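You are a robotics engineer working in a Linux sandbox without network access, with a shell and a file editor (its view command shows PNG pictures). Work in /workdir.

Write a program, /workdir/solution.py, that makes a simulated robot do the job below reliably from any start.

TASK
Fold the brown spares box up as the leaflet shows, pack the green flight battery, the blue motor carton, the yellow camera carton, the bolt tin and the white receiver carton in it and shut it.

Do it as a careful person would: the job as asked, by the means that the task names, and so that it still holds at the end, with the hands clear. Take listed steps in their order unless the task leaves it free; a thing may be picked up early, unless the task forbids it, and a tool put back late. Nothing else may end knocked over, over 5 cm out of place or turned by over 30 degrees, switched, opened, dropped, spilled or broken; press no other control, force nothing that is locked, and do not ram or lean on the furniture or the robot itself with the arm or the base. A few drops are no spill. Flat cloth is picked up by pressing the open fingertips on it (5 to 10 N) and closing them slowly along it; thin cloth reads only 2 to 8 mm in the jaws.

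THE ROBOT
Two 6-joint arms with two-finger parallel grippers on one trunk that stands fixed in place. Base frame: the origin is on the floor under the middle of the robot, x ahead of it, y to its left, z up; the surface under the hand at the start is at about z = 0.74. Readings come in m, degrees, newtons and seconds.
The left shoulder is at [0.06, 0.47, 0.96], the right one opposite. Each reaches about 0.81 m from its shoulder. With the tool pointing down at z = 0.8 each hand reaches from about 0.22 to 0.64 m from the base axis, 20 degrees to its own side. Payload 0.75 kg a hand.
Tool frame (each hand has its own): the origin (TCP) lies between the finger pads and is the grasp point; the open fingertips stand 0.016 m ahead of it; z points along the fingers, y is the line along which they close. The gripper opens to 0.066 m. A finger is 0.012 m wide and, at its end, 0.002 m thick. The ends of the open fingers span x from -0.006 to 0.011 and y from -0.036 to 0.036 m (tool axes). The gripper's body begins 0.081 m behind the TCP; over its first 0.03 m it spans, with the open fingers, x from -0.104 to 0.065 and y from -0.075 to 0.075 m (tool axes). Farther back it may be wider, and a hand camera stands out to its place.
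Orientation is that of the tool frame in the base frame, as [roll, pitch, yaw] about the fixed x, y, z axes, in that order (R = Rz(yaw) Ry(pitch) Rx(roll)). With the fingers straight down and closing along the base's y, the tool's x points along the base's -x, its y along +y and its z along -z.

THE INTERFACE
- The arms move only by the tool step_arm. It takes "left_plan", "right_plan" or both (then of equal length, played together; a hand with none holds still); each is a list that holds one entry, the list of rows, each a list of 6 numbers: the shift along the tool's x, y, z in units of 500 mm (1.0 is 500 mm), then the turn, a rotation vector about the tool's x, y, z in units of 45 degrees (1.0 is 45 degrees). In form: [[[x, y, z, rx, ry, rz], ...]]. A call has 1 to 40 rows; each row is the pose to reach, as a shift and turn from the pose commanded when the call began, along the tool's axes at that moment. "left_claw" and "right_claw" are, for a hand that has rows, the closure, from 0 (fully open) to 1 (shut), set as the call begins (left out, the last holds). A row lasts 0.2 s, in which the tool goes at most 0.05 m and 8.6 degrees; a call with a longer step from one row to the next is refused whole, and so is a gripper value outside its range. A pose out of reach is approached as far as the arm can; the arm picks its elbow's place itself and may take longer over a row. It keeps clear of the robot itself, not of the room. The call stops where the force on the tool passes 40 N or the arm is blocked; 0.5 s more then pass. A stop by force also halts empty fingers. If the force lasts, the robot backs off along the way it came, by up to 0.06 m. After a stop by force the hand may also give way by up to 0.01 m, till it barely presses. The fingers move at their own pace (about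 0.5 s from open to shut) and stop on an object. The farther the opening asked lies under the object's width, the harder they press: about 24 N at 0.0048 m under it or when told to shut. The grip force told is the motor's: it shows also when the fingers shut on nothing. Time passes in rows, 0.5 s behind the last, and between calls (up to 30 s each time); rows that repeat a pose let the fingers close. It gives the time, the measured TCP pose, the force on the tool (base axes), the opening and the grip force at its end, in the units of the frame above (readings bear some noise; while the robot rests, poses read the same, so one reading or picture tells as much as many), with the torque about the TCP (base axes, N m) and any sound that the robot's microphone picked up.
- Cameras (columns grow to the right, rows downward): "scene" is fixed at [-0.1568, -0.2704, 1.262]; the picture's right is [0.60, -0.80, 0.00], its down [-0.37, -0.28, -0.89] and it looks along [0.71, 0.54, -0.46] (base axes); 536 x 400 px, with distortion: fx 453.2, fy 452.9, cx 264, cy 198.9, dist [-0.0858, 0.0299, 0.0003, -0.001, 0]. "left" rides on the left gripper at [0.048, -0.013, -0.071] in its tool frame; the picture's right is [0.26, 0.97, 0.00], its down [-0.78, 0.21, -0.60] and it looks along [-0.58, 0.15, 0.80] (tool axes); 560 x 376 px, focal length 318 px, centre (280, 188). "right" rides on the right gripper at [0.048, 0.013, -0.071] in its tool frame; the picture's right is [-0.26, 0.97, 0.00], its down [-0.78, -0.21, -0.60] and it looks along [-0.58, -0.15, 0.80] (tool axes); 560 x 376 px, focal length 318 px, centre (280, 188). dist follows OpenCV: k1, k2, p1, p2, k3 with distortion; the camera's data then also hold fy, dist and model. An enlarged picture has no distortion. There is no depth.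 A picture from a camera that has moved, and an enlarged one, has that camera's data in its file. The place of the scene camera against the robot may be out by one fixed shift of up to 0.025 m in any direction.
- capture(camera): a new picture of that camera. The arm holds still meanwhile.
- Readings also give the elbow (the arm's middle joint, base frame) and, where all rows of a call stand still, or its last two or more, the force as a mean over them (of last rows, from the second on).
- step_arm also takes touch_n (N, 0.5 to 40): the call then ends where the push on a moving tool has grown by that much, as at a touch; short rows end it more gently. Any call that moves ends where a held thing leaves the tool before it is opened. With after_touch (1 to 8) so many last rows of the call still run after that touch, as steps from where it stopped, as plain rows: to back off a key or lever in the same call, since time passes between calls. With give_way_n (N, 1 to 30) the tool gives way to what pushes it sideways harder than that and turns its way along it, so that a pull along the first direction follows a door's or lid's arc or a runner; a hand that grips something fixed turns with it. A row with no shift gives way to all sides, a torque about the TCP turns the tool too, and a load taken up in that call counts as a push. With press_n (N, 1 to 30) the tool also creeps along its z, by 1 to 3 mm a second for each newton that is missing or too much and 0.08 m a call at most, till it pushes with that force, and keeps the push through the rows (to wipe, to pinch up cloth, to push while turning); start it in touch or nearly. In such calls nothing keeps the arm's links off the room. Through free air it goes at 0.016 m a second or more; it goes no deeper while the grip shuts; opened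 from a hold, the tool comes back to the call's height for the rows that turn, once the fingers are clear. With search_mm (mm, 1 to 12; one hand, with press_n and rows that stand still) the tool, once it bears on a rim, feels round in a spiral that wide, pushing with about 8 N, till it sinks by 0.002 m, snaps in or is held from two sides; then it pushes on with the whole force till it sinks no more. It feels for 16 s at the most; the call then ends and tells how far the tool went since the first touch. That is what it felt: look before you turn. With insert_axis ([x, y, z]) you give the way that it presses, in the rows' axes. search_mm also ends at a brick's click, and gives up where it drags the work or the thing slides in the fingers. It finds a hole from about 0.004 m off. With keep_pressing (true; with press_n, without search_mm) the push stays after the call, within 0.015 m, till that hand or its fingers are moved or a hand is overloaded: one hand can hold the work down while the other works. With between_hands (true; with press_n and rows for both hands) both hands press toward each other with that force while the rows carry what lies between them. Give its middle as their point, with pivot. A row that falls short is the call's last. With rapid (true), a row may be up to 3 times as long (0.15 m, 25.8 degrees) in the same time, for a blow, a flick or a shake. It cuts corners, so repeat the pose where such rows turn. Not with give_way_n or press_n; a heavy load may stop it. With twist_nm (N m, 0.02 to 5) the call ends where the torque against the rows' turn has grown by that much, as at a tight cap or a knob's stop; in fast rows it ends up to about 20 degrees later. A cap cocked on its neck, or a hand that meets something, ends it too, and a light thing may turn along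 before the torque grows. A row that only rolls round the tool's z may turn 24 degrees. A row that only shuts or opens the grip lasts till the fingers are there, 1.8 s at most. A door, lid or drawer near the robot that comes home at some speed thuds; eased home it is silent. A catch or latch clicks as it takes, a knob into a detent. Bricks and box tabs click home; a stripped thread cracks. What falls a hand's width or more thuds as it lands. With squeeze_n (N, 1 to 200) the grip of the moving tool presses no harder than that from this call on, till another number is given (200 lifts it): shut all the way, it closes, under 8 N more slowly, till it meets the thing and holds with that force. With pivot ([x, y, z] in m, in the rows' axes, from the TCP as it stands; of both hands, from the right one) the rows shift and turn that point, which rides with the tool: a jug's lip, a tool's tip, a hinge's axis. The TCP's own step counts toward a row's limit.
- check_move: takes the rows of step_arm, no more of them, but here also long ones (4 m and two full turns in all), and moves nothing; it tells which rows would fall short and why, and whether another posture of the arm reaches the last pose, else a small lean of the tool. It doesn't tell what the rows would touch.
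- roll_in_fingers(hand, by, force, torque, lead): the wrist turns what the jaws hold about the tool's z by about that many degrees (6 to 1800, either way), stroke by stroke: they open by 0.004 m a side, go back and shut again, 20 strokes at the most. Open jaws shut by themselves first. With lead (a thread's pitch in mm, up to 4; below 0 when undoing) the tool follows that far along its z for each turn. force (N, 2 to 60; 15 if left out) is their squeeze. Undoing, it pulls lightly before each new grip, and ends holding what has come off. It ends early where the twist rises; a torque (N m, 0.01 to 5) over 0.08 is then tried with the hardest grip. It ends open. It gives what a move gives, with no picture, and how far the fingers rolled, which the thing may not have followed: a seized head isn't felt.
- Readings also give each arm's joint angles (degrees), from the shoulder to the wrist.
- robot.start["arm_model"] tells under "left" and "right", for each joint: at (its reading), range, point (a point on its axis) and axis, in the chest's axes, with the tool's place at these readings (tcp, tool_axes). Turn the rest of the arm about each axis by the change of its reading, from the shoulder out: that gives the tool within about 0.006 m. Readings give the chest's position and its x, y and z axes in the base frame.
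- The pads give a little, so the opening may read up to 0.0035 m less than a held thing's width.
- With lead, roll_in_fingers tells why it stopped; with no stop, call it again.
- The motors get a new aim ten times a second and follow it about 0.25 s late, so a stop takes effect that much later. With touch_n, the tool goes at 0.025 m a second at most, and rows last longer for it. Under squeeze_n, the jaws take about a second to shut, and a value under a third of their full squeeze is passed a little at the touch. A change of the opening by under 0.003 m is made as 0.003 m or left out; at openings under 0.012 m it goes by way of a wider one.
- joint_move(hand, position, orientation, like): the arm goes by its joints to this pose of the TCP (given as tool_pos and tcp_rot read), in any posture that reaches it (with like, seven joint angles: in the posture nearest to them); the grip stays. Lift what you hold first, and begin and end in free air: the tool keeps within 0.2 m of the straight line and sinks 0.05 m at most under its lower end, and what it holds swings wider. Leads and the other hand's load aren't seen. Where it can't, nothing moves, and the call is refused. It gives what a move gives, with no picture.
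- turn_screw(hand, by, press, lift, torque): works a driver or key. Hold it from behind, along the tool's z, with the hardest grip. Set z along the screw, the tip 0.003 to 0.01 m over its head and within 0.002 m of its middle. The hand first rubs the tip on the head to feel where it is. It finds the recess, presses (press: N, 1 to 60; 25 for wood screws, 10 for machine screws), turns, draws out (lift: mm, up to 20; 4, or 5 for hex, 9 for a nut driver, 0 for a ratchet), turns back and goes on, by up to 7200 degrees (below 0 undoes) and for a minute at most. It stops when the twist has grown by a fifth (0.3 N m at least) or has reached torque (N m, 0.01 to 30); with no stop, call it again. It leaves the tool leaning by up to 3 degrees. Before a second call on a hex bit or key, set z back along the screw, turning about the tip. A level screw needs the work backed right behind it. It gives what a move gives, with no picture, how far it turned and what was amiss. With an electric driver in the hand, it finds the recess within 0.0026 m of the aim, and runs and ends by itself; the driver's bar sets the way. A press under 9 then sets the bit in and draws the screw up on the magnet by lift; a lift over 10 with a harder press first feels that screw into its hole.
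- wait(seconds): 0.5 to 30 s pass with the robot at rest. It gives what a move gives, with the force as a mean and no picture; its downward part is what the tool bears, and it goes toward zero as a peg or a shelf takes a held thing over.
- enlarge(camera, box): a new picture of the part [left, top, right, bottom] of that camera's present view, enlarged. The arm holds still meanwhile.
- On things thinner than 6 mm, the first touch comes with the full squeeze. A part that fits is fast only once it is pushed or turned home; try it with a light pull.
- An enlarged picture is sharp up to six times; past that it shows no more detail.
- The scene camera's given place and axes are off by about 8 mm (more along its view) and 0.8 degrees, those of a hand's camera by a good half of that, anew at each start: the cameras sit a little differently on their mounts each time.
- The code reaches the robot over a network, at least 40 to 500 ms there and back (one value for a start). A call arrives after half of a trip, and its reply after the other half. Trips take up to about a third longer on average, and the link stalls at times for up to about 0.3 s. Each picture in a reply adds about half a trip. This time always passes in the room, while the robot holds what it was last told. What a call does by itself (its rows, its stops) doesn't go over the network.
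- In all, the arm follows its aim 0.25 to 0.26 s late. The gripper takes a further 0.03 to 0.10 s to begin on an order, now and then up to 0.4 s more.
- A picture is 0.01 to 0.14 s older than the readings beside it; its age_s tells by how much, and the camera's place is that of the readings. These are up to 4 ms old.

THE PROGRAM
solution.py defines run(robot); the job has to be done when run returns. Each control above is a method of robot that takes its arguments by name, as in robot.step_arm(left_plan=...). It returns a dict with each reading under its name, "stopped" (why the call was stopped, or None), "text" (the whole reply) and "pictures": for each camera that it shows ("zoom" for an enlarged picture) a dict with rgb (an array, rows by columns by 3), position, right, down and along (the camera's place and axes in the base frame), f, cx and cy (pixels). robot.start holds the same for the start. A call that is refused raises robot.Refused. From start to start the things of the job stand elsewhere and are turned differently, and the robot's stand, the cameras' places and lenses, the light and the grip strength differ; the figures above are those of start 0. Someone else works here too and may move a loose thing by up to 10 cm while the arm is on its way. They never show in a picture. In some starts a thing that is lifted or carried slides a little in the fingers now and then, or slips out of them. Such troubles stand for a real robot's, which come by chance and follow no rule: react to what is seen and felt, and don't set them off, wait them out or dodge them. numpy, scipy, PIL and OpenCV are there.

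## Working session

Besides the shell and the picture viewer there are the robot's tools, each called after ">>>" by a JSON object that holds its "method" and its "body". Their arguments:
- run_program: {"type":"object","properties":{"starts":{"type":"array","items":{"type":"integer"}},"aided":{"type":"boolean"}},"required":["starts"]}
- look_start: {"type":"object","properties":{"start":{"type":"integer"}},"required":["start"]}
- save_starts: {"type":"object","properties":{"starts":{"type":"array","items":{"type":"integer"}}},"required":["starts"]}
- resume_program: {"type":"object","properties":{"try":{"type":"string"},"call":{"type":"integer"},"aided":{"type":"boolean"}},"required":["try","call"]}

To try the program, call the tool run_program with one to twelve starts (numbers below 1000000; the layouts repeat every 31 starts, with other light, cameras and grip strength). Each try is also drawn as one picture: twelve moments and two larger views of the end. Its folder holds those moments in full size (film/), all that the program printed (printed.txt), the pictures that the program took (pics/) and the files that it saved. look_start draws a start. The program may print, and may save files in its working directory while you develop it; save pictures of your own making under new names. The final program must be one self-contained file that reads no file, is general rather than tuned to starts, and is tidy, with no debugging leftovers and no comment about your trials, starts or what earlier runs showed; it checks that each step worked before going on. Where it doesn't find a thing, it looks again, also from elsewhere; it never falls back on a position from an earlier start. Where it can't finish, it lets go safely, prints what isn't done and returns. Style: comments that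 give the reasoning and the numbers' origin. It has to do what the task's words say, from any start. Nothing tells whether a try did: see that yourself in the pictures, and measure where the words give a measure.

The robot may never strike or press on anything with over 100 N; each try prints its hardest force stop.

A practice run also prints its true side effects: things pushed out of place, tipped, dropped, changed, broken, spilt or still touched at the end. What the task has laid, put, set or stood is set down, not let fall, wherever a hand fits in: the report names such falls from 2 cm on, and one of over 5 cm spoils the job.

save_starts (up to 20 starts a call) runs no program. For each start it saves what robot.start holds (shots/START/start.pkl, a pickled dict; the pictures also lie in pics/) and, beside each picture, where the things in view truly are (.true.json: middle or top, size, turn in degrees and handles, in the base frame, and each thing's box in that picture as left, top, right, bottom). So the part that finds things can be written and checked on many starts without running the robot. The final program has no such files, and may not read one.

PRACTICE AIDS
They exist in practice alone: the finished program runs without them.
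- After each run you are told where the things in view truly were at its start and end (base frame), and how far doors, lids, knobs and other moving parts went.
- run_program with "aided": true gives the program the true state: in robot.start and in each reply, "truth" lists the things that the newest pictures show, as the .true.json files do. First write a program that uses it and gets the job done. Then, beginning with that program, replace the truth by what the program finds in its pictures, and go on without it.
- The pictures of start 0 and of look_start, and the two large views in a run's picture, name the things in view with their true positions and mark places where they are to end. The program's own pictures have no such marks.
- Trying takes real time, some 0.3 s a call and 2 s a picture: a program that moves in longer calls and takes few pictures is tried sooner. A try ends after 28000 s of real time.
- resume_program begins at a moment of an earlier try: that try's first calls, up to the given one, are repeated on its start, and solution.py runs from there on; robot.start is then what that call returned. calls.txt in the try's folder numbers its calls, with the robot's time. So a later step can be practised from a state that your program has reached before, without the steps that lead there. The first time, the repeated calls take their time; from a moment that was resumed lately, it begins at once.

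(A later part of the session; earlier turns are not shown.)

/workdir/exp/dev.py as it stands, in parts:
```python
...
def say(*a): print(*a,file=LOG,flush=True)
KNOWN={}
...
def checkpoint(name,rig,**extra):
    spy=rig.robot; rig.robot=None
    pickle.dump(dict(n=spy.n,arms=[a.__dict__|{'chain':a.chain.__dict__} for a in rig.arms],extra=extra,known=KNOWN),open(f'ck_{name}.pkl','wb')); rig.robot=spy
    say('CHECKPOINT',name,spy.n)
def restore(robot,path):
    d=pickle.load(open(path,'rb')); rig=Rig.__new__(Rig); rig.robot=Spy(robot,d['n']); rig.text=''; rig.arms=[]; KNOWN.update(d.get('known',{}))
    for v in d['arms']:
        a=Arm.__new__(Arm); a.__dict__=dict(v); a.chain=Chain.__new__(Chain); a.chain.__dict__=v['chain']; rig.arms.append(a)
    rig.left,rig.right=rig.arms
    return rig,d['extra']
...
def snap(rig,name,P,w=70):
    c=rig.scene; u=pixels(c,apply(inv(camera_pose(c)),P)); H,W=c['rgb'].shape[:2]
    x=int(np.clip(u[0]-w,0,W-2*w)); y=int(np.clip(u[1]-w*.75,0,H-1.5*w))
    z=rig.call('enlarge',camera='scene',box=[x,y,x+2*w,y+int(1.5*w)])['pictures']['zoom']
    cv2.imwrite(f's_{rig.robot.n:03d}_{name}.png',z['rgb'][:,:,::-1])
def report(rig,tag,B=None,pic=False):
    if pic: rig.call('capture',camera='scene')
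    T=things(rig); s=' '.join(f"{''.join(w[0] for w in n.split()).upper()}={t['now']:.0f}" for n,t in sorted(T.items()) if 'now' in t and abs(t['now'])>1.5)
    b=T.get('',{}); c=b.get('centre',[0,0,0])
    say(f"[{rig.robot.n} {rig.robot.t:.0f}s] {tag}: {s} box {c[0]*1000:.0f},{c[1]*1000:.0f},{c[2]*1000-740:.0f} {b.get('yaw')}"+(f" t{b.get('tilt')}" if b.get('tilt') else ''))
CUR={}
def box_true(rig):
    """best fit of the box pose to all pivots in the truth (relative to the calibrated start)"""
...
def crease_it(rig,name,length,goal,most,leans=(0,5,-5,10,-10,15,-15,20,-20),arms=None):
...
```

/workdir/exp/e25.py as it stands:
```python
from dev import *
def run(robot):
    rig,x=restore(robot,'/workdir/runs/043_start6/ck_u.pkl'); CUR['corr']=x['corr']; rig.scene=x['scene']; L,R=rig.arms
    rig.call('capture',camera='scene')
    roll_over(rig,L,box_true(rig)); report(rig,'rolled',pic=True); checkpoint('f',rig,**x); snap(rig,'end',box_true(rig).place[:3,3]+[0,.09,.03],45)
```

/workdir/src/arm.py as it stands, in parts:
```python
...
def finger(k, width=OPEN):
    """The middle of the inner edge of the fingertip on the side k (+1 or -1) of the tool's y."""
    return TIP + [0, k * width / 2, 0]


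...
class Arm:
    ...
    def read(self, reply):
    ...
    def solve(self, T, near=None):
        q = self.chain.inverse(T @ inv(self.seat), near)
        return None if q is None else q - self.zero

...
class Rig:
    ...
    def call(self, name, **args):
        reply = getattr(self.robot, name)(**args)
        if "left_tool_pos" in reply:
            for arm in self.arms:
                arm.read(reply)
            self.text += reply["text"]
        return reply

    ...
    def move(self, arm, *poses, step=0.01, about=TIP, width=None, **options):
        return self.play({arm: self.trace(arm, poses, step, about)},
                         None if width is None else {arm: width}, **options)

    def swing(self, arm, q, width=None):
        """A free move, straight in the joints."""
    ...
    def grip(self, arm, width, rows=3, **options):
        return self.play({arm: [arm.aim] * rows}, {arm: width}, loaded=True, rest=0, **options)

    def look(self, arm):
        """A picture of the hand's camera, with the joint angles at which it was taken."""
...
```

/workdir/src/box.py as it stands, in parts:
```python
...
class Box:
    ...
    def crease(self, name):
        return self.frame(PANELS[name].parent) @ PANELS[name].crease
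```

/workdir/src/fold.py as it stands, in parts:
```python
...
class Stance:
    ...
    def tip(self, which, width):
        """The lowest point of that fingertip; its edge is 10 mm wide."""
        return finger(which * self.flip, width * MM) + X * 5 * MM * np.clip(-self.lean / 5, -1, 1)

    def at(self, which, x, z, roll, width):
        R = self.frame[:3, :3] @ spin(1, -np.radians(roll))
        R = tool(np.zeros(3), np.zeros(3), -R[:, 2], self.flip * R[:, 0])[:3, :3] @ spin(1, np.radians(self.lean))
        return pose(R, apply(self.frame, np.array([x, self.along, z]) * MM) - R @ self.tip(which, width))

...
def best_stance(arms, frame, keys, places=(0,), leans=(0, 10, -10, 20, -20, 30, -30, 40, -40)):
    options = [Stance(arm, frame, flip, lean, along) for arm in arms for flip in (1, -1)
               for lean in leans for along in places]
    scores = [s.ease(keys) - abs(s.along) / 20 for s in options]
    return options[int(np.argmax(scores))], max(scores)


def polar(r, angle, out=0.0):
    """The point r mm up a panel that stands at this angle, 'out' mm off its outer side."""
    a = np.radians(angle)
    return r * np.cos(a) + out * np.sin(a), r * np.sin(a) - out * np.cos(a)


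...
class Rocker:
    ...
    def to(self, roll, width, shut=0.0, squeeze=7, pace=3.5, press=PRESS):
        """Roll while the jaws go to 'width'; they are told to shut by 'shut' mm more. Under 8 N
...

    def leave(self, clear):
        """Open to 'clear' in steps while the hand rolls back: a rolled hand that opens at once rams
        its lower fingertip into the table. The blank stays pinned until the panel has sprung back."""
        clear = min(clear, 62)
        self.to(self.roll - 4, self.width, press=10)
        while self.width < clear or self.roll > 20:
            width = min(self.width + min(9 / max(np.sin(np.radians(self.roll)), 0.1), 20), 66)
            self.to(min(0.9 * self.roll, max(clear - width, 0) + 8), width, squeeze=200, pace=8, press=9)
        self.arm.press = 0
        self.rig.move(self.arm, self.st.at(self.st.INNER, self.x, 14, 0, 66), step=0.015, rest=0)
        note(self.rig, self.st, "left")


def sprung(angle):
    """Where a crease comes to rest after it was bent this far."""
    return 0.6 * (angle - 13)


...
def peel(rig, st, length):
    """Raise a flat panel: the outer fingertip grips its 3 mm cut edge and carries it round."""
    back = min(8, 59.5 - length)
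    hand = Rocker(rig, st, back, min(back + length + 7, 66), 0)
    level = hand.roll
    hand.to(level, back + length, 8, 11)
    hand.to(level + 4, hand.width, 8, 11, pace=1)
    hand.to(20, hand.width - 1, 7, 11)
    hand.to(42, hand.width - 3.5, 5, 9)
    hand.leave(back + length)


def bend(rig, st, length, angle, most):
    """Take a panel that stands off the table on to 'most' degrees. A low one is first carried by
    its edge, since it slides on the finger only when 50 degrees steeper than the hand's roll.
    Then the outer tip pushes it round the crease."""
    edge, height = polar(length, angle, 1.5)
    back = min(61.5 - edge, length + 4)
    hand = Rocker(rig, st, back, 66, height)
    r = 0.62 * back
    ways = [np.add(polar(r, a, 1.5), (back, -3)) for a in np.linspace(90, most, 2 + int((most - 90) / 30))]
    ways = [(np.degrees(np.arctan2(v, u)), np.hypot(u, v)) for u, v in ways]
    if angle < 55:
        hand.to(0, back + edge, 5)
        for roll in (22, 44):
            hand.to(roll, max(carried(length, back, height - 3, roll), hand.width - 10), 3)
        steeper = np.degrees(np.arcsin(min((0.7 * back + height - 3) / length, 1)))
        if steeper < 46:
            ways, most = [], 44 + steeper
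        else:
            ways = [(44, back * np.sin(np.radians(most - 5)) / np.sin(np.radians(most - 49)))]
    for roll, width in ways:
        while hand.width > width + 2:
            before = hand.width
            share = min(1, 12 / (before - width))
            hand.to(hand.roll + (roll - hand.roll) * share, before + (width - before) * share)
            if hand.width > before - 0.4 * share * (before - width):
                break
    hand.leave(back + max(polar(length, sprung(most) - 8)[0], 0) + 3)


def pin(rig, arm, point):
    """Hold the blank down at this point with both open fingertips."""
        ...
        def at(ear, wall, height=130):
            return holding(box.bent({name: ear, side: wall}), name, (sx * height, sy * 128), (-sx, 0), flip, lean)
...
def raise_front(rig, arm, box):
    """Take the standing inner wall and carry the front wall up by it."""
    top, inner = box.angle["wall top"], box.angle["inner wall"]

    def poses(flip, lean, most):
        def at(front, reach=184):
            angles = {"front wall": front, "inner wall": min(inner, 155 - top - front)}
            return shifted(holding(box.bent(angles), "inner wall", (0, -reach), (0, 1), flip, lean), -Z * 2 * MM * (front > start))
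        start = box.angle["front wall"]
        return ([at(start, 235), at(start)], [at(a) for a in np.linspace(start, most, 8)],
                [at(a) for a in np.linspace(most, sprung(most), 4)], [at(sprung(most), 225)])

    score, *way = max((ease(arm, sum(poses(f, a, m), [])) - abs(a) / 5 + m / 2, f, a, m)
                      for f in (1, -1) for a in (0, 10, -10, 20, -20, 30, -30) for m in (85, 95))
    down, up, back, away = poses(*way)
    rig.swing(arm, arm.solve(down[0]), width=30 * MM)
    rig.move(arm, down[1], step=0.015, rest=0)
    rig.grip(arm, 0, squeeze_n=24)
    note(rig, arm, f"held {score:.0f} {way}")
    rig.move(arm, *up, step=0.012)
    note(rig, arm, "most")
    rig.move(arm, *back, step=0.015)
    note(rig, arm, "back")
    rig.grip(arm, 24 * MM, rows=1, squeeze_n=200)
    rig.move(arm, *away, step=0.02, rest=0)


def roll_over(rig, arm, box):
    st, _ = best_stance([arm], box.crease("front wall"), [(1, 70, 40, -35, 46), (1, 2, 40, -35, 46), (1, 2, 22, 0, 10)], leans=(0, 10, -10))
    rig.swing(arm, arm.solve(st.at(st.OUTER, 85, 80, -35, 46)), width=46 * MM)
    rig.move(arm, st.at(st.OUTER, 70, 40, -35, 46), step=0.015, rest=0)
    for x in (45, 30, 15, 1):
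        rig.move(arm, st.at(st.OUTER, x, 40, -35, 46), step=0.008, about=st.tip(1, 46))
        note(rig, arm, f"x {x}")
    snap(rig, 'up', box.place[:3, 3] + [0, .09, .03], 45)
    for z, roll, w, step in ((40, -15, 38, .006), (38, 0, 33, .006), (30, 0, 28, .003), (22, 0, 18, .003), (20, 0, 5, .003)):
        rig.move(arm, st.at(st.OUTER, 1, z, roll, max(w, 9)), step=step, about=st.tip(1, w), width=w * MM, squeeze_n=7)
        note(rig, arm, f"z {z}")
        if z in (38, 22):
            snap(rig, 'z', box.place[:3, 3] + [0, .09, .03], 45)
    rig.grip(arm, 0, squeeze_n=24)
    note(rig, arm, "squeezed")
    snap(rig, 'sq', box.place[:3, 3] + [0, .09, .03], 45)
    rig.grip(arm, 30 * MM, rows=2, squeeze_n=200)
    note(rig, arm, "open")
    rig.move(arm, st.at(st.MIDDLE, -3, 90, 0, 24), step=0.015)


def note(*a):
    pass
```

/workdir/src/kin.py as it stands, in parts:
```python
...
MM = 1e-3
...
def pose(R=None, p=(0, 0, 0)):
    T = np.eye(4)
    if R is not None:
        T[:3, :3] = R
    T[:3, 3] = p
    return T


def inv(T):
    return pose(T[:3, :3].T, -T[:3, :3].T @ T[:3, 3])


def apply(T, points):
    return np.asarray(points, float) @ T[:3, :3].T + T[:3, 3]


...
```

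```bash
cd /workdir && cut -c1-120 runs/047*/detail.txt
```

```text
188 334s down -2.8: a=0.4 in=[-3.4 -1.8] out=[61.7 -4.8] w=65.1 g=0.0 F=[ 2. 26.] mv=0 78 78
189 335s -3/60: a=0.9 in=[-3.7 -1.4] out=[52.  -4.1] w=55.8 g=10.5 F=[ 9. 20.] mv=1 78 78
190 337s 1/56: a=4.9 in=[-3.8 -1.4] out=[52.  -0.5] w=55.8 g=9.7 F=[11. 18.] mv=1 78 78
191 339s 20/55: a=25.7 in=[-4.3 -0.5] out=[47.4 18.3] w=55.0 g=9.4 F=[ 7. 19.] mv=1 78 78
192 342s 42/52: a=47.6 in=[-1.7  0.8] out=[35.6 34.5] w=50.3 g=7.6 F=[ 7. 23.] mv=-0 78 78
193 343s 38/50: a=13.4 in=[-2.3  0.3] out=[36.1 30.4] w=48.8 g=0.0 F=[-0.  7.] mv=0 78 78
194 345s 8/63: a=13.1 in=[-1.3 -1.3] out=[61.2  8.2] w=63.2 g=0.1 F=[-5. 16.] mv=-0 78 78
195 346s left: a=13.1 in=[-1.8 12.9] out=[62.2 13. ] w=64.0 g=0.0 F=[-4. -2.] mv=-0 78 78
199 350s down 0.0: a=13.1 in=[-8.1 -1.3] out=[55.5 -1.2] w=63.6 g=0.1 F=[ 1. 24.] mv=0 78 78
200 351s 0/62: a=13.1 in=[-8.  -1.7] out=[51.2 -1.8] w=59.3 g=6.1 F=[ 5. 28.] mv=0 78 78
201 353s 22/61: a=39.0 in=[-8.9 -0.2] out=[44.4 20.9] w=57.3 g=2.8 F=[ 5. 16.] mv=0 78 78
202 355s 44/58: a=65.9 in=[-9.8  0.4] out=[29.  37.6] w=53.8 g=0.1 F=[ 2. 25.] mv=-0 78 78
203 357s 40/54: a=48.9 in=[-4.   0.9] out=[36.2 34.7] w=52.6 g=0.0 F=[-0.  8.] mv=-3 78 77
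204 358s 8/66: a=25.7 in=[-2.7 -1. ] out=[61.7  8.6] w=65.1 g=0.0 F=[-3. 16.] mv=-3 78 77
205 360s left: a=25.7 in=[-3.5 12. ] out=[62.4 12.3] w=65.9 g=0.0 F=[-3. -4.] mv=-3 78 77
209 364s down 0.0: a=25.7 in=[-12.2  -1.5] out=[53.3 -1.5] w=65.5 g=0.0 F=[ 4. 26.] mv=0 78 77
210 365s 0/62: a=25.8 in=[-12.2  -1.5] out=[46.3 -1.8] w=58.5 g=5.1 F=[ 7. 27.] mv=0 78 77
211 367s 22/60: a=53.4 in=[-13.   -0.4] out=[38.6 19.9] w=55.4 g=0.1 F=[ 3. 18.] mv=0 78 77
212 369s 44/55: a=80.7 in=[-13.9   0.7] out=[22.1 35.2] w=49.9 g=0.0 F=[ 1. 25.] mv=0 78 77
213 371s 40/50: a=69.5 in=[-7.5  0.7] out=[29.7 32.3] w=48.8 g=2.9 F=[-2. 10.] mv=-3 78 77
214 372s 8/63: a=34.3 in=[-6.1 -1. ] out=[55.2  8.2] w=62.0 g=0.1 F=[-3. 15.] mv=-3 78 77
215 374s left: a=34.3 in=[-6.2 12.5] out=[56.6 12.8] w=62.8 g=0.0 F=[-2. -6.] mv=-3 78 77
219 379s down 0.0: a=34.3 in=[-16.3  -1.3] out=[49.6 -1.3] w=65.9 g=0.1 F=[ 1. 23.] mv=-0 78 77
220 380s 0/62: a=36.0 in=[-16.5  -1.7] out=[41.2 -2. ] w=57.7 g=2.4 F=[ 4. 25.] mv=0 78 77
221 382s 22/58: a=63.6 in=[-17.   -0.1] out=[32.7 19.5] w=53.4 g=0.1 F=[ 5. 18.] mv=0 78 77
222 384s 44/51: a=91.4 in=[-18.    0.5] out=[15.4 32.6] w=46.4 g=0.1 F=[ 2. 26.] mv=0 78 77
223 386s 40/46: a=86.5 in=[-14.8   1.2] out=[19.6 30.5] w=45.2 g=2.5 F=[-2.  8.] mv=0 78 77
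224 387s 11/59: a=27.3 in=[-12.2  -0.8] out=[48.5 11.7] w=62.0 g=5.8 F=[-1. 16.] mv=-0 78 77
225 388s left: a=32.9 in=[-9.1 11.9] out=[50.2 12.2] w=59.3 g=0.1 F=[-6.  3.] mv=-3 78 77
229 393s down 0.0: a=32.9 in=[-15.8  -1.3] out=[50.1 -1.3] w=65.9 g=0.0 F=[ 1. 25.] mv=0 78 77
230 394s 0/62: a=37.8 in=[-16.2  -1.5] out=[40.4 -1.9] w=56.6 g=0.4 F=[ 5. 25.] mv=0 78 77
231 396s 22/59: a=60.7 in=[-17.    0.1] out=[34.2 20.2] w=55.0 g=0.2 F=[ 5. 17.] mv=0 78 77
232 398s 44/52: a=91.9 in=[-17.6   0.5] out=[15.5 31.9] w=45.6 g=0.1 F=[ 1. 24.] mv=0 78 77
233 400s 40/46: a=82.6 in=[-10.   1.] out=[23.6 29.6] w=44.1 g=0.0 F=[2. 8.] mv=-1 78 77
234 401s 12/58: a=24.9 in=[-8.8 -0.4] out=[49.1 12.6] w=59.3 g=3.2 F=[-1. 16.] mv=-2 78 77
235 402s 8/66: a=34.6 in=[-8.8 -0.8] out=[55.6  8.6] w=65.1 g=0.1 F=[-2. 17.] mv=-2 78 77
236 404s left: a=34.6 in=[-11.5  13.6] out=[54.4 14.2] w=65.9 g=0.0 F=[-2. -7.] mv=-3 78 77
```

```bash
cd /workdir && python3 - <<'E'
s=open('src/fold.py').read()
i=s.index('    def leave'); j=s.index('def sprung')
s=s[:i]+'''    def leave(self, steep):
        """Open in steps: a rolled hand that opens at once rams its lower fingertip into the table.
        The blank stays pinned until the panel has sprung back. A steep panel needs the hand rolled
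        back to get free; a low one would be dragged down by that."""
        for _ in range(5):
            width = min(self.width + min(9 / max(np.sin(np.radians(self.roll)), 0.1), 22), 66)
            self.to(min(self.roll, 74 - width) if steep else self.roll, width, squeeze=200, pace=8, press=10)
            if width > 62:
                break
        self.arm.press = 0
        self.rig.move(self.arm, self.arm.goal @ pose(p=-Z * 0.025), step=0.015, rest=0)
        note(self.rig, self.st, "left")


'''+s[j:]
s=s.replace("    hand.leave(back + length)\n","    hand.leave(False)\n").replace("    hand.leave(back + max(polar(length, sprung(most) - 8)[0], 0) + 3)\n","    hand.leave(most > 120)\n")
s=s.replace('''        for roll in (22, 44):
''','''        for roll in (24, 48):
''').replace("if steeper < 46:","if steeper < 42:").replace("44 + steeper","48 + steeper").replace("(0.7 * back + height - 3)","(0.74 * back + height - 3)")
open('src/fold.py','w').write(s)
E
cat > exp/e28.py <<'E'
from dev import *
def run(robot):
    rig,x=restore(robot,'/workdir/runs/047_start6/ck_e.pkl'); CUR['corr']=x['corr']; rig.scene=x['scene']; L,R=rig.arms
    crease_it(rig,'inner wall',54,55,135); checkpoint('i',rig,**x)
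    rig.call('capture',camera='scene'); pin(rig,R,apply(box_true(rig).place,[0,.335,.002])); rig.call('capture',camera='scene'); rig.look(L)
    raise_front(rig,L,box_true(rig)); report(rig,'raised',pic=True); checkpoint('u',rig,**x)
    roll_over(rig,L,box_true(rig)); report(rig,'rolled',pic=True); checkpoint('f',rig,**x); snap(rig,'end',box_true(rig).place[:3,3]+[0,.09,.03],45)
E
./b exp/e28.py
```

```text
(no output)
```

>>> {"method": "resume_program", "body": {"try": "047_start6", "call": 178, "aided": true}}

```text
start 6: the program crashed; ended at 452 s after 93 calls; force stops 1, the hardest at 42 N; side effects: spares box inner is still touched; spares box flap is still touched; picture: runs/048_start6/film.png
truly, at the start (base frame, m): brown spares box middle [0.454, 0.377, 0.741], turned 167.0 degrees; green flight battery middle [0.484, -0.095, 0.76], turned -89.0 degrees; brown spares box inside top [0.454, 0.375, 0.743], turned 167.0 degrees; blue motor carton middle [0.354, -0.08, 0.759], turned -88.0 degrees; yellow camera carton middle [0.419, -0.132, 0.759], turned -97.0 degrees; bolt tin middle [0.544, -0.144, 0.756], turned -92.0 degrees; white receiver carton middle [0.59, -0.081, 0.756], turned -98.0 degrees; picking board middle [0.469, -0.107, 0.743], turned -92.0 degrees; brown spares box back wall middle [0.428, 0.263, 0.741], turned to -0.0 degrees (shut 90.0, open 0.0); video goggles middle [0.414, -0.29, 0.766], turned -90.0 degrees; brown spares box lid flap middle [0.378, 0.049, 0.741], turned to 0.0 degrees (shut 90.0, open 0.0); brown spares box lid middle [0.402, 0.154, 0.741], turned to 0.0 degrees (shut 90.0, open 0.0); brown spares box right back ear middle [0.309, 0.291, 0.741], turned to 0.0 degrees (shut 90.0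, open 0.0); brown spares box left back ear middle [0.547, 0.236, 0.741], turned to 0.0 degrees (shut 90.0, open 0.0); brown spares box right lid wing middle [0.293, 0.176, 0.741], turned to 0.0 degrees (shut 90.0, open 0.0); brown spares box left lid wing middle [0.511, 0.125, 0.741], turned to 0.0 degrees (shut 90.0, open 0.0)
truly, at the end (base frame, m): brown spares box middle [0.427, 0.35, 0.741], turned 172.0 degrees; green flight battery middle [0.484, -0.095, 0.76], turned -89.0 degrees; brown spares box inside top [0.427, 0.348, 0.743], turned 172.0 degrees; blue motor carton middle [0.354, -0.08, 0.759], turned -88.0 degrees; yellow camera carton middle [0.419, -0.132, 0.759], turned -97.0 degrees; bolt tin middle [0.544, -0.144, 0.756], turned -92.0 degrees; white receiver carton middle [0.59, -0.081, 0.756], turned -98.0 degrees; brown spares box lid flap middle [0.381, 0.016, 0.741], turned to -0.0 degrees (shut 90.0, open 0.0); brown spares box wall top middle [0.44, 0.444, 0.792], turned to 91.6 degrees (shut 90.0, open 0.0); brown spares box inner wall middle [0.437, 0.417, 0.789], turned to 14.8 degrees (shut 90.0, open 0.0); brown spares box front wall middle [0.44, 0.444, 0.767], turned to 81.3 degrees (shut 90.0, open 0.0); brown spares box left front ear middle [0.506, 0.428, 0.767], turned to 89.6 degrees (shut 90.0, open 0.0); brown spares box right front ear middle [0.373, 0.446, 0.767], turned to 90.1 degrees (shut 90.0, open 0.0); brown spares box lid middle [0.396, 0.122, 0.741], turned to -0.0 degrees (shut 90.0, open 0.0); brown spares box left side middle [0.523, 0.336, 0.767], turned to 90.1 degrees (shut 90.0, open 0.0); brown spares box right side middle [0.332, 0.363, 0.767], turned to 90.2 degrees (shut 90.0, open 0.0)
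truly, parts that move: brown spares box back wall turns from 90 (shut) to 0 (open) degrees: -0 at the start, -0 to -0 on the way, 0 at the end; brown spares box lid flap turns from 90 (shut) to 0 (open) degrees: 0 at the start, 0 to 0.1 on the way, -0 at the end; brown spares box lid turns from 90 (shut) to 0 (open) degrees: 0 at the start, -0.1 to 0.7 on the way, -0 at the end; brown spares box right back ear turns from 90 (shut) to 0 (open) degrees: 0 at the start, -4.1 to 0 on the way, -4.1 at the end; brown spares box left back ear turns from 90 (shut) to 0 (open) degrees: 0 at the start, -3.7 to 0 on the way, -3.7 at the end; brown spares box right lid wing turns from 90 (shut) to 0 (open) degrees: 0 at the start, 0 to 0.2 on the way, 0.2 at the end; brown spares box left lid wing turns from 90 (shut) to 0 (open) degrees: 0 at the start, 0 to 0.2 on the way, 0.2 at the end; brown spares box right side turns from 90 (shut) to 0 (open) degrees: 82 at the start, 77.5 to 90.2 on the way, 90.2 at the end
Traceback (most recent call last):
  File "solution.py", line 1051, in run
    roll_over(rig,L,box_true(rig)); report(rig,'rolled',pic=True); checkpoint('f',rig,**x); snap(rig,'end',box_true(rig).place[:3,3]+[0,.09,.03],45)
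    ~~~~~~~~~^^^^^^^^^^^^^^^^^^^^^
  File "solution.py", line 945, in roll_over
    rig.move(arm, st.at(st.OUTER, 1, z, roll, max(w, 9)), step=step, about=st.tip(1, w), width=w * MM, squeeze_n=7)
    ~~~~~~~~^^^^^^^^^^^^^^^^^^^^^^^^^^^^^^^^^^^^^^^^^^^^^^^^^^^^^^^^^^^^^^^^^^^^^^^^^^^^^^^^^^^^^^^^^^^^^^^^^^^^^^^
  File "solution.py", line 327, in move
    return self.play({arm: self.trace(arm, poses, step, about)},
           ~~~~~~~~~^^^^^^^^^^^^^^^^^^^^^^^^^^^^^^^^^^^^^^^^^^^^
  File "solution.py", line 307, in play
    raise (Slipped if "left the tool" in stopped else Stopped)(stopped)
<run_path>.Stopped: stopped in row 2 (left hand): the force on the tool passed its limit at 42 N (the readings are from after the stop); the commanded pose is now the measured one
```

```bash
cd /workdir && W=230 ./l 3 450;  cut -c1-120 runs/048*/detail.txt
```

```text
runs/048_start6
== inner wall 1 0 20
[195 343s] inner wall [0.9, 1.0, 5.4, 25.8, 47.7, 11.5, 11.5]: IW=4 LFE=78 LS=84 RFE=78 RS=82 WT=8 box 460,372,2 166.0
 STOP 201 row 7 (left hand): the held thing left the tool; the comman
[205 357s] inner wall [11.5, 11.8, 38.9, 65.5, 24.4, 24.4]: IW=7 LFE=78 RFE=78 WT=18 box 456,356,10 167.0 t2
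 STOP 212 row 7 (left hand): the held thing left the tool; the comman
[216 373s] inner wall [24.3, 24.8, 55.7, 84.1, 38.3, 38.3]: FW=-2 IW=9 LFE=119 LS=82 RFE=78 WT=29 box 437,344,9 170.0 t2
[231 395s] inner wall [38.0, 38.6, 68.9, 105.0, 120.8, 132.3, 117.3, 94.9, 61.8, 52.5, 52.5]: IW=8 LFE=78 RFE=77 WT=44 box 424,347,2 172.0
[243 412s] inner wall [52.5, 53.1, 92.8, 127.0, 133.3, 116.1, 93.5, 77.1, 77.1]: IW=10 LFE=78 RFE=78 WT=67 box 425,347,2 172.0
CHECKPOINT i 244
[254 425s] held 68 [-1, 0, 95] w=2.0 F=[3. 2. 8.] tip=[ -0.2 -153.2 40.6]: IW=11 LFE=78 RFE=78 WT=67 box 426,349,2 172.0
[255 430s] most w=2.0 F=[-5. 10. 5.] tip=[ -2.3 -53.9 68.6]: FW=86 IW=8 LFE=101 LS=79 RFE=99 RS=80 WT=64 box 426,349,2 172.0
[256 432s] back w=2.0 F=[11. -5. -5.] tip=[ -2.1 -101.9 72.8]: FW=46 IW=10 LFE=78 LS=80 RFE=78 WT=71 box 426,349,2 172.0
[259 435s] raised: FW=42 IW=10 LFE=78 LS=80 RFE=78 WT=68 box 426,349,2 172.0
CHECKPOINT u 259
[262 441s] x 45 w=46.0 F=[12. 6. -5.] tip=[ -0.1 -119.2 55.8]: FW=51 IW=10 LFE=79 RFE=79 WT=72 box 426,350,2 172.0
[263 443s] x 30 w=46.0 F=[11. 6. -5.] tip=[ -0.9 -104.6 55.3]: FW=56 IW=10 LFE=80 RFE=80 WT=79 box 426,350,2 172.0
[264 444s] x 15 w=46.0 F=[8. 9. 2.] tip=[ -0.7 -93.8 58.8]: FW=65 IW=11 LFE=83 LS=78 RFE=83 WT=73 box 426,350,1 172.0
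[265 445s] x 1 w=45.6 F=[8. 7. 4.] tip=[ -2.3 -80.1 63.1]: FW=82 IW=10 LFE=94 LS=78 RFE=94 RS=78 WT=60 box 426,349,1 172.0
[267 448s] z 40 w=37.8 F=[7. 3. 8.] tip=[ -3.8 -75.7 55.5]: FW=87 IW=14 LFE=104 LS=82 RFE=105 RS=82 WT=69 box 426,349,1 172.0
[268 450s] z 38 w=33.5 F=[-0. 2. 15.] tip=[ -4.1 -77.9 50.5]: FW=86 IW=14 LFE=99 LS=89 RFE=100 RS=89 WT=85 box 426,349,1 172.0
[270 451s] z 30 w=29.6 F=[-12. 5. 36.] tip=[ -4.4 -84. 49.4]: FW=82 IW=14 LFE=92 LS=90 RFE=92 RS=90 WT=91 box 426,349,1 172.0
 STOP 271 row 2 (left hand): the force on the tool passed its limit a

188 333s down -2.8: a=0.9 in=[-3.2 -1.7] out=[61.8 -4.6] w=65.1 g=0.1 F=[ 4. 28.] mv=0 78 78
189 335s -3/60: a=1.0 in=[-3.6 -1.6] out=[52.1 -4.3] w=55.8 g=10.5 F=[ 9. 20.] mv=1 78 78
190 336s 1/56: a=5.4 in=[-3.7 -1.1] out=[52.1  0.1] w=55.8 g=9.7 F=[10. 18.] mv=0 78 78
191 339s 20/55: a=25.8 in=[-4.  -0.4] out=[47.3 18.3] w=54.6 g=9.2 F=[ 6. 18.] mv=0 78 78
192 341s 42/51: a=47.7 in=[-2.8  0.8] out=[35.7 35.6] w=51.9 g=7.3 F=[ 6. 24.] mv=0 78 78
193 342s 42/65: a=11.5 in=[-2.3  0.6] out=[44.7 43.5] w=63.6 g=0.0 F=[0. 5.] mv=0 78 78
194 343s left: a=11.5 in=[-16.3  16.6] out=[31.8 59.9] w=64.7 g=0.1 F=[ 2. -7.] mv=-3 78 78
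198 348s down 0.0: a=11.5 in=[-7.4 -1.2] out=[57.3 -1.4] w=64.7 g=0.0 F=[-1. 21.] mv=-0 78 78
199 349s 0/62: a=11.8 in=[-7.4 -1.4] out=[51.5 -1.5] w=58.9 g=5.9 F=[ 6. 28.] mv=-0 78 78
200 351s 24/61: a=38.9 in=[-8.3  0.1] out=[44.3 23. ] w=57.3 g=1.8 F=[ 5. 17.] mv=-0 78 78
202 355s 48/58: a=65.5 in=[-9.4  0.3] out=[27.6 41. ] w=55.0 g=2.8 F=[ 2. 22.] mv=0 78 78
203 356s 48/66: a=24.4 in=[-9.2  0.5] out=[33.8 47.9] w=64.0 g=0.0 F=[-3.  9.] mv=0 78 78
204 357s left: a=24.4 in=[-9.3 11.7] out=[35.1 60.4] w=65.9 g=0.1 F=[ 1. -8.] mv=-16 78 78
209 364s down 0.0: a=24.3 in=[-12.5  -1.3] out=[53.4 -1.5] w=65.9 g=0.1 F=[ 4. 25.] mv=1 78 78
210 365s 0/62: a=24.8 in=[-12.5  -1.4] out=[48.  -1.6] w=60.5 g=5.7 F=[ 7. 26.] mv=1 78 78
211 367s 24/60: a=55.7 in=[-13.2  -0.3] out=[37.9 22.1] w=55.8 g=0.6 F=[ 4. 24.] mv=1 96 78
213 370s 48/55: a=84.1 in=[-14.  -0.] out=[20.2 37.4] w=50.7 g=0.1 F=[ 1. 27.] mv=1 120 78
214 372s 48/63: a=38.3 in=[-14.    0.4] out=[26.6 45.6] w=60.8 g=0.0 F=[-5.  9.] mv=1 120 78
215 373s left: a=38.3 in=[-14.4  11.7] out=[27.9 58. ] w=62.8 g=0.9 F=[ 1. -8.] mv=-16 119 78
220 380s down 0.0: a=38.0 in=[-17.2  -1. ] out=[48.3 -1.1] w=65.5 g=0.1 F=[ 1. 24.] mv=-0 78 77
221 381s 0/62: a=38.6 in=[-17.1  -1.1] out=[41.8 -1.3] w=58.9 g=4.7 F=[ 5. 27.] mv=-0 78 77
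222 383s 24/56: a=68.9 in=[-18.1   0.1] out=[29.8 21.1] w=52.3 g=0.1 F=[ 4. 24.] mv=-0 78 77
223 385s 48/45: a=105.0 in=[-19.4   0.6] out=[ 7.1 29.7] w=39.4 g=0.0 F=[ 3. 24.] mv=-0 78 77
224 387s 46/27: a=120.8 in=[-18.9   0.4] out=[-1.8 18.5] w=25.0 g=0.1 F=[-3. 21.] mv=-0 78 77
225 388s 44/14: a=132.3 in=[-19.1   0.3] out=[-9.4  9.9] w=13.7 g=0.1 F=[-4. 19.] mv=1 78 77
226 390s 44/27: a=117.3 in=[-19.2   1.2] out=[-0.7 19.1] w=25.7 g=0.0 F=[-4.  9.] mv=1 78 77
227 391s 35/39: a=94.9 in=[-18.7   0.9] out=[13.  23.6] w=39.0 g=0.3 F=[-3.  9.] mv=1 78 77
228 392s 19/55: a=61.8 in=[-17.9   0.2] out=[33.5 18.8] w=54.6 g=0.1 F=[-1. 10.] mv=1 78 77
229 394s 8/66: a=52.5 in=[-17.6  -0.5] out=[47.3  8.9] w=65.5 g=0.0 F=[-2. 20.] mv=1 78 77
230 395s left: a=52.5 in=[-20.7  23.2] out=[44.6 32.4] w=65.9 g=0.0 F=[ 1. -6.] mv=0 78 77
234 400s down 0.0: a=52.5 in=[-27.3  -0.9] out=[38.6 -1.1] w=65.9 g=0.0 F=[ 1. 29.] mv=0 78 77
235 401s 0/62: a=53.1 in=[-27.4  -1.2] out=[28.4 -1.5] w=55.8 g=0.1 F=[ 5. 30.] mv=0 78 77
236 403s 24/46: a=92.8 in=[-28.4   0.3] out=[ 8.7 16.7] w=40.6 g=0.2 F=[ 3. 26.] mv=0 78 77
237 406s 48/31: a=127.0 in=[-29.5   0.5] out=[-12.4  19.6] w=25.7 g=0.1 F=[ 3. 26.] mv=0 78 77
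238 408s 44/21: a=133.3 in=[-29.3   0.7] out=[-15.4  14.4] w=19.5 g=0.0 F=[-6. 18.] mv=1 78 78
239 409s 42/32: a=116.1 in=[-29.3   1.1] out=[-6.  21.9] w=31.2 g=0.0 F=[-4. 12.] mv=1 78 78
240 410s 29/45: a=93.5 in=[-28.5   0.5] out=[ 9.7 22.6] w=44.1 g=0.1 F=[-3. 12.] mv=1 78 78
241 411s 11/63: a=77.1 in=[-27.7   0.3] out=[33.4 12.8] w=62.4 g=0.0 F=[-2.  9.] mv=-0 78 78
242 412s left: a=77.1 in=[-31.5  22.2] out=[30.  34.8] w=62.8 g=0.0 F=[ 0. -8.] mv=-0 78 78
```

View /workdir/m0.png

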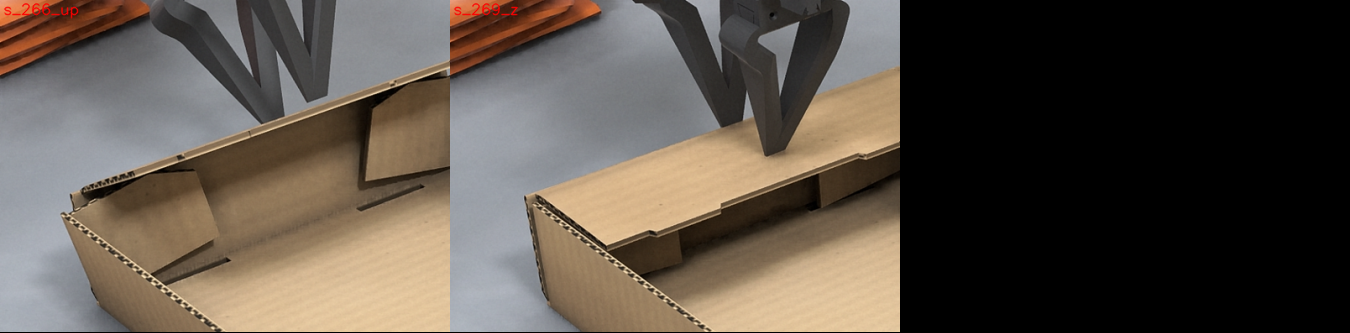

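```bash
cd /workdir && cat > exp/e29.py <<'E'
from dev import *
def run(robot):
    rig,x=restore(robot,'/workdir/runs/048_start6/ck_u.pkl'); CUR['corr']=x['corr']; rig.scene=x['scene']; L,R=rig.arms
    rig.call('capture',camera='scene'); B=box_true(rig).place; report(rig,'now')
    say(L.force, apply(inv(B)@L.now,finger(1,L.width))*1000, apply(inv(B)@L.now,finger(-1,L.width))*1000)
    for n,p in (('near',(.085,-.07,.04)),('mid',(0,-.08,.04)),('far',(-.085,-.07,.04))): snap(rig,n,apply(B,p),20)
    cv2.imwrite('s_999_hand.png',rig.look(L)['rgb'][:,:,::-1])
    say({k:(v.get('pivot'),v.get('centre')) for k,v in KNOWN.items() if k in ('inner wall','wall top','front wall','')})
E
./b exp/e29.py
```

```text
(no output)
```

>>> {"method": "resume_program", "body": {"try": "048_start6", "call": 270, "aided": true}}

```text
start 6: the program ran to its end; ended at 453 s after 5 calls; force stops 0; side effects: spares box front is still touched; spares box roll is still touched; spares box inner is still touched; spares box flap is still touched; picture: runs/049_start6/film.png
truly, at the start (base frame, m): brown spares box middle [0.454, 0.377, 0.741], turned 167.0 degrees; green flight battery middle [0.484, -0.095, 0.76], turned -89.0 degrees; brown spares box inside top [0.454, 0.375, 0.743], turned 167.0 degrees; blue motor carton middle [0.354, -0.08, 0.759], turned -88.0 degrees; yellow camera carton middle [0.419, -0.132, 0.759], turned -97.0 degrees; bolt tin middle [0.544, -0.144, 0.756], turned -92.0 degrees; white receiver carton middle [0.59, -0.081, 0.756], turned -98.0 degrees; picking board middle [0.469, -0.107, 0.743], turned -92.0 degrees; brown spares box back wall middle [0.428, 0.263, 0.741], turned to -0.0 degrees (shut 90.0, open 0.0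); video goggles middle [0.414, -0.29, 0.766], turned -90.0 degrees; brown spares box lid flap middle [0.378, 0.049, 0.741], turned to 0.0 degrees (shut 90.0, open 0.0); brown spares box lid middle [0.402, 0.154, 0.741], turned to 0.0 degrees (shut 90.0, open 0.0); brown spares box right back ear middle [0.309, 0.291, 0.741], turned to 0.0 degrees (shut 90.0, open 0.0); brown spares box left back ear middle [0.547, 0.236, 0.741], turned to 0.0 degrees (shut 90.0, open 0.0); brown spares box right lid wing middle [0.293, 0.176, 0.741], turned to 0.0 degrees (shut 90.0, open 0.0); brown spares box left lid wing middle [0.511, 0.125, 0.741], turned to 0.0 degrees (shut 90.0, open 0.0)
truly, at the end (base frame, m): brown spares box middle [0.427, 0.35, 0.741], turned 172.0 degrees; green flight battery middle [0.484, -0.095, 0.76], turned -89.0 degrees; brown spares box inside top [0.427, 0.348, 0.743], turned 172.0 degrees; blue motor carton middle [0.354, -0.08, 0.759], turned -88.0 degrees; yellow camera carton middle [0.419, -0.132, 0.759], turned -97.0 degrees; bolt tin middle [0.544, -0.144, 0.756], turned -92.0 degrees; white receiver carton middle [0.59, -0.081, 0.756], turned -98.0 degrees; brown spares box lid flap middle [0.381, 0.016, 0.741], turned to -0.0 degrees (shut 90.0, open 0.0); brown spares box wall top middle [0.44, 0.445, 0.792], turned to 91.6 degrees (shut 90.0, open 0.0); brown spares box inner wall middle [0.436, 0.417, 0.789], turned to 14.7 degrees (shut 90.0, open 0.0); brown spares box front wall middle [0.44, 0.444, 0.767], turned to 81.2 degrees (shut 90.0, open 0.0); brown spares box left front ear middle [0.506, 0.428, 0.767], turned to 89.1 degrees (shut 90.0, open 0.0); brown spares box right front ear middle [0.373, 0.447, 0.767],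 turned to 89.1 degrees (shut 90.0, open 0.0); brown spares box lid middle [0.396, 0.122, 0.742], turned to -0.0 degrees (shut 90.0, open 0.0); brown spares box left side middle [0.523, 0.336, 0.767], turned to 90.1 degrees (shut 90.0, open 0.0); brown spares box right side middle [0.332, 0.363, 0.767], turned to 90.2 degrees (shut 90.0, open 0.0)
truly, parts that move: brown spares box back wall turns from 90 (shut) to 0 (open) degrees: -0 at the start, -0 to -0 on the way, -0 at the end; brown spares box lid flap turns from 90 (shut) to 0 (open) degrees: 0 at the start, 0 to 0.1 on the way, -0 at the end; brown spares box lid turns from 90 (shut) to 0 (open) degrees: 0 at the start, -0.1 to 0.7 on the way, -0 at the end; brown spares box right back ear turns from 90 (shut) to 0 (open) degrees: 0 at the start, 0 to 0 on the way, 0 at the end; brown spares box left back ear turns from 90 (shut) to 0 (open) degrees: 0 at the start, 0 to 0 on the way, 0 at the end; brown spares box right lid wing turns from 90 (shut) to 0 (open) degrees: 0 at the start, 0 to 0.2 on the way, 0.2 at the end; brown spares box left lid wing turns from 90 (shut) to 0 (open) degrees: 0 at the start, 0 to 0.2 on the way, 0.2 at the end; brown spares box left front ear turns from 90 (shut) to 0 (open) degrees: 78 at the start, 77.9 to 120.1 on the way, 89.1 at the end
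```

```bash
cd /workdir && W=330 ./l 2 600
```

```text
runs/049_start6
[260 0s] now: FW=81 IW=14 LFE=91 LS=90 RFE=92 RS=90 WT=92 box 426,349,1 172.0
[-1.5 1.2 -7.9] [ -1.1 -86.8 111.7] [ -1.1 -67.3 97.4]
{'': (None, [0.427, 0.35, 0.741]), 'front wall': ([0.44, 0.44, 0.741], [0.44, 0.444, 0.767]), 'wall top': ([0.441, 0.448, 0.792], [0.44, 0.445, 0.792]), 'inner wall': ([0.44, 0.441, 0.793], [0.436, 0.417, 0.789])}
```

View /workdir/m0.png

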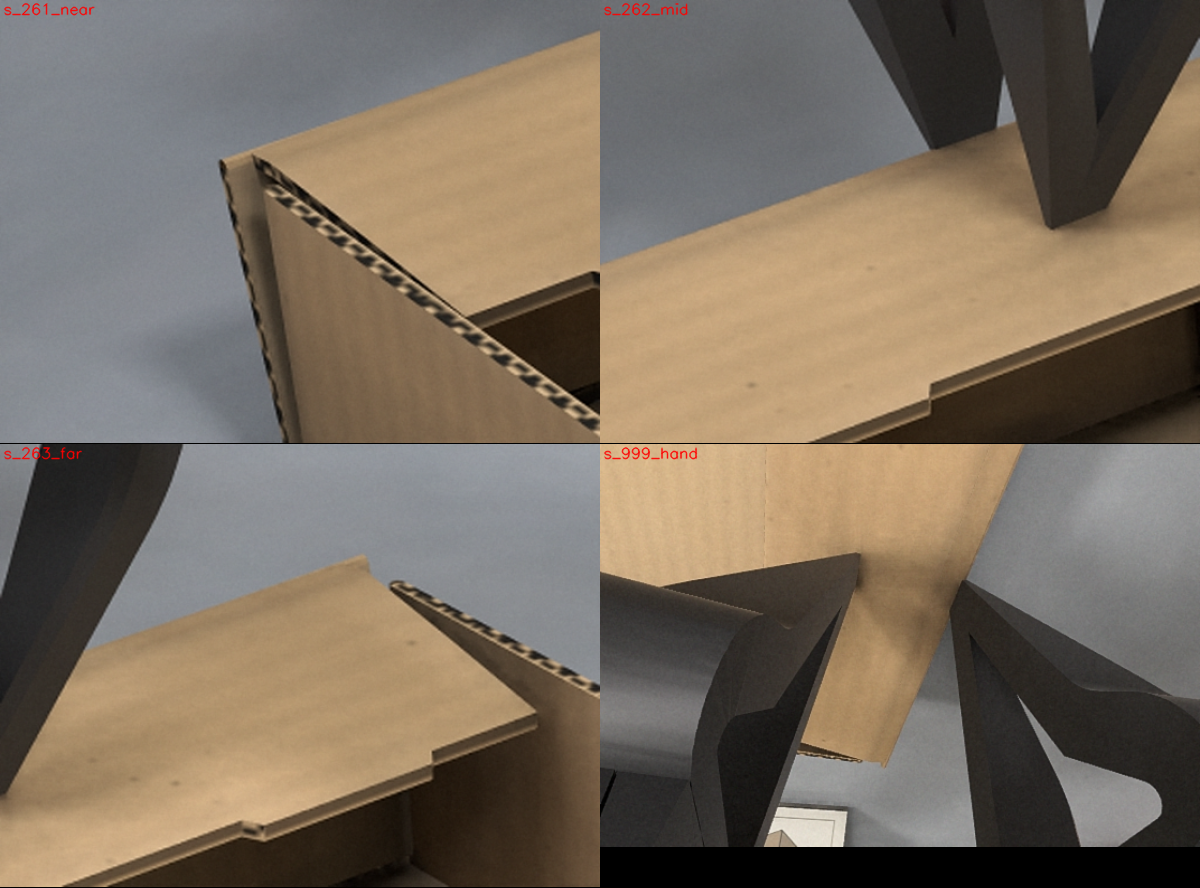

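```bash
cd /workdir && python3 - <<'E'
s=open('src/fold.py').read()
i=s.index('def roll_over'); j=s.index('def note')
s=s[:i]+'''def roll_over(rig, arm, box):
    st, _ = best_stance([arm], box.crease("front wall"), [(1, 70, 36, -38, 48), (1, 2, 36, -38, 48), (1, 2, 22, 0, 10)], leans=(0, 10, -10))
    rig.swing(arm, arm.solve(st.at(st.OUTER, 85, 80, -38, 48)), width=48 * MM)
    rig.move(arm, st.at(st.OUTER, 70, 36, -38, 48), step=0.015, rest=0)
    for x in (30, -2):
        rig.move(arm, st.at(st.OUTER, x, 36, -38, 48), step=0.008, about=st.tip(1, 48))
        note(rig, arm, f"x {x}")
    for z, roll, w in ((28, -33, 38), (20, -24, 31), (18, -10, 21), (18, 0, 5)):
        rig.move(arm, st.at(st.OUTER, -1, z, roll, max(w, 9)), step=0.004, about=st.tip(1, w), width=w * MM, squeeze_n=7, loaded=True)
        note(rig, arm, f"z {z}")
        if w in (31, 5):
            snap(rig, 'z', box.place[:3, 3] + [0, .09, .03], 45)
    rig.grip(arm, 0, squeeze_n=24)
    note(rig, arm, "squeezed")
    snap(rig, 'sq', box.place[:3, 3] + [0, .09, .03], 45)
    rig.grip(arm, 30 * MM, rows=2, squeeze_n=200)
    note(rig, arm, "open")
    rig.move(arm, st.at(st.MIDDLE, -3, 90, 0, 24), step=0.015)


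'''+s[j:]
s=s.replace("for roll in (24, 48):","for roll in (22, 44):").replace("48 + steeper","44 + steeper").replace("(0.74 * back + height - 3)","(0.7 * back + height - 3)")
open('src/fold.py','w').write(s)
E
sed -i 's/043_start6/048_start6/' exp/e25.py; ./b exp/e25.py
```

```text
(no output)
```

>>> {"method": "resume_program", "body": {"try": "048_start6", "call": 259, "aided": true}}

```text
start 6: the program ran to its end; ended at 458 s after 17 calls; force stops 0; side effects: spares box flap is still touched; picture: runs/050_start6/film.png
truly, at the start (base frame, m): brown spares box middle [0.454, 0.377, 0.741], turned 167.0 degrees; green flight battery middle [0.484, -0.095, 0.76], turned -89.0 degrees; brown spares box inside top [0.454, 0.375, 0.743], turned 167.0 degrees; blue motor carton middle [0.354, -0.08, 0.759], turned -88.0 degrees; yellow camera carton middle [0.419, -0.132, 0.759], turned -97.0 degrees; bolt tin middle [0.544, -0.144, 0.756], turned -92.0 degrees; white receiver carton middle [0.59, -0.081, 0.756], turned -98.0 degrees; picking board middle [0.469, -0.107, 0.743], turned -92.0 degrees; brown spares box back wall middle [0.428, 0.263, 0.741], turned to -0.0 degrees (shut 90.0, open 0.0); video goggles middle [0.414, -0.29, 0.766], turned -90.0 degrees; brown spares box lid flap middle [0.378, 0.049, 0.741], turned to 0.0 degrees (shut 90.0, open 0.0); brown spares box lid middle [0.402, 0.154, 0.741], turned to 0.0 degrees (shut 90.0, open 0.0); brown spares box right back ear middle [0.309, 0.291, 0.741], turned to 0.0 degrees (shut 90.0, open 0.0); brown spares box left back ear middle [0.547, 0.236, 0.741], turned to 0.0 degrees (shut 90.0, open 0.0); brown spares box right lid wing middle [0.293, 0.176, 0.741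], turned to 0.0 degrees (shut 90.0, open 0.0); brown spares box left lid wing middle [0.511, 0.125, 0.741], turned to 0.0 degrees (shut 90.0, open 0.0)
truly, at the end (base frame, m): brown spares box middle [0.426, 0.35, 0.742], turned 172.0 degrees; green flight battery middle [0.484, -0.095, 0.76], turned -89.0 degrees; brown spares box inside top [0.426, 0.348, 0.743], turned 172.0 degrees; blue motor carton middle [0.354, -0.08, 0.759], turned -88.0 degrees; yellow camera carton middle [0.419, -0.132, 0.759], turned -97.0 degrees; bolt tin middle [0.544, -0.144, 0.756], turned -92.0 degrees; white receiver carton middle [0.59, -0.081, 0.756], turned -98.0 degrees; brown spares box lid flap middle [0.381, 0.016, 0.741], turned to -0.0 degrees (shut 90.0, open 0.0); brown spares box inner wall middle [0.439, 0.448, 0.8], turned to 30.8 degrees (shut 90.0, open 0.0); brown spares box wall top middle [0.442, 0.471, 0.784], turned to 67.9 degrees (shut 90.0, open 0.0); brown spares box front wall middle [0.44, 0.457, 0.761], turned to 50.5 degrees (shut 90.0, open 0.0); brown spares box left front ear middle [0.508, 0.432, 0.77], turned to 81.8 degrees (shut 90.0, open 0.0); brown spares box lid middle [0.395, 0.123, 0.741], turned to -0.0 degrees (shut 90.0, open 0.0); brown spares box right front ear middle [0.368, 0.451, 0.771], turned to 81.0 degrees (shut 90.0, open 0.0); brown spares box left lid wing middle [0.506, 0.104, 0.742], turned to 0.2 degrees (shut 90.0, open 0.0); brown spares box right lid wing middle [0.284, 0.134, 0.742], turned to 0.2 degrees (shut 90.0, open 0.0)
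truly, parts that move: brown spares box back wall turns from 90 (shut) to 0 (open) degrees: -0 at the start, -0 to -0 on the way, -0 at the end; brown spares box lid flap turns from 90 (shut) to 0 (open) degrees: 0 at the start, -0.1 to 0 on the way, -0 at the end; brown spares box lid turns from 90 (shut) to 0 (open) degrees: 0 at the start, -0.1 to 0.7 on the way, -0 at the end; brown spares box right back ear turns from 90 (shut) to 0 (open) degrees: 0 at the start, 0 to 0 on the way, 0 at the end; brown spares box left back ear turns from 90 (shut) to 0 (open) degrees: 0 at the start, 0 to 0 on the way, 0 at the end; brown spares box right lid wing turns from 90 (shut) to 0 (open) degrees: 0 at the start, 0 to 0.2 on the way, 0.2 at the end; brown spares box left lid wing turns from 90 (shut) to 0 (open) degrees: 0 at the start, 0 to 0.2 on the way, 0.2 at the end; brown spares box left front ear turns from 90 (shut) to 0 (open) degrees: 78 at the start, 77.9 to 120.1 on the way, 81.8 at the end
```

```bash
cd /workdir && W=330 ./l 2 500
```

```text
runs/050_start6
[263 442s] x 30 w=48.0 F=[12. 5. -5.] tip=[ -1. -103.5 53.3]: FW=58 IW=10 LFE=80 RFE=81 WT=78 box 426,350,2 172.0
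[264 444s] x -2 w=48.4 F=[11. 8. -3.] tip=[ -1.7 -76.6 54.5]: FW=86 IW=10 LFE=101 LS=78 RFE=100 RS=78 WT=62 box 426,350,1 172.0
[265 446s] z 28 w=39.0 F=[6. 4. 3.] tip=[ -2.9 -75.3 46.4]: FW=92 IW=14 LFE=110 LS=84 RFE=110 RS=84 WT=67 box 426,350,1 172.0
[266 448s] z 20 w=34.7 F=[ 1. 4. 16.] tip=[ -3.7 -76.4 41.9]: FW=91 IW=18 LFE=109 LS=90 RFE=109 RS=90 WT=79 box 426,350,1 172.0
[268 450s] z 18 w=22.2 F=[7. 4. 7.] tip=[ -5.7 -82.1 31.3]: FW=90 IW=45 LFE=91 LS=90 RFE=91 RS=90 WT=98 box 426,350,1 172.0
[269 452s] z 18 w=18.3 F=[10. -3. 3.] tip=[ -5.9 -83.7 28.1]: FW=90 IW=59 LFE=90 LS=90 RFE=90 RS=90 WT=98 box 426,350,1 172.0
[271 454s] squeezed w=17.5 F=[ 3. -1. -0.] tip=[ -6. -83.9 28.2]: FW=90 IW=60 LFE=90 LS=90 RFE=90 RS=90 WT=98 box 426,350,1 172.0
[273 455s] open w=30.0 F=[-1. -1. 2.] tip=[ -5.6 -84. 28.6]: FW=90 IW=50 LFE=90 LS=90 RFE=90 RS=90 WT=97 box 426,350,1 172.0
[275 457s] rolled: FW=50 IW=31 LFE=82 RFE=81 WT=68 box 426,350,2 172.0
CHECKPOINT f 275
```

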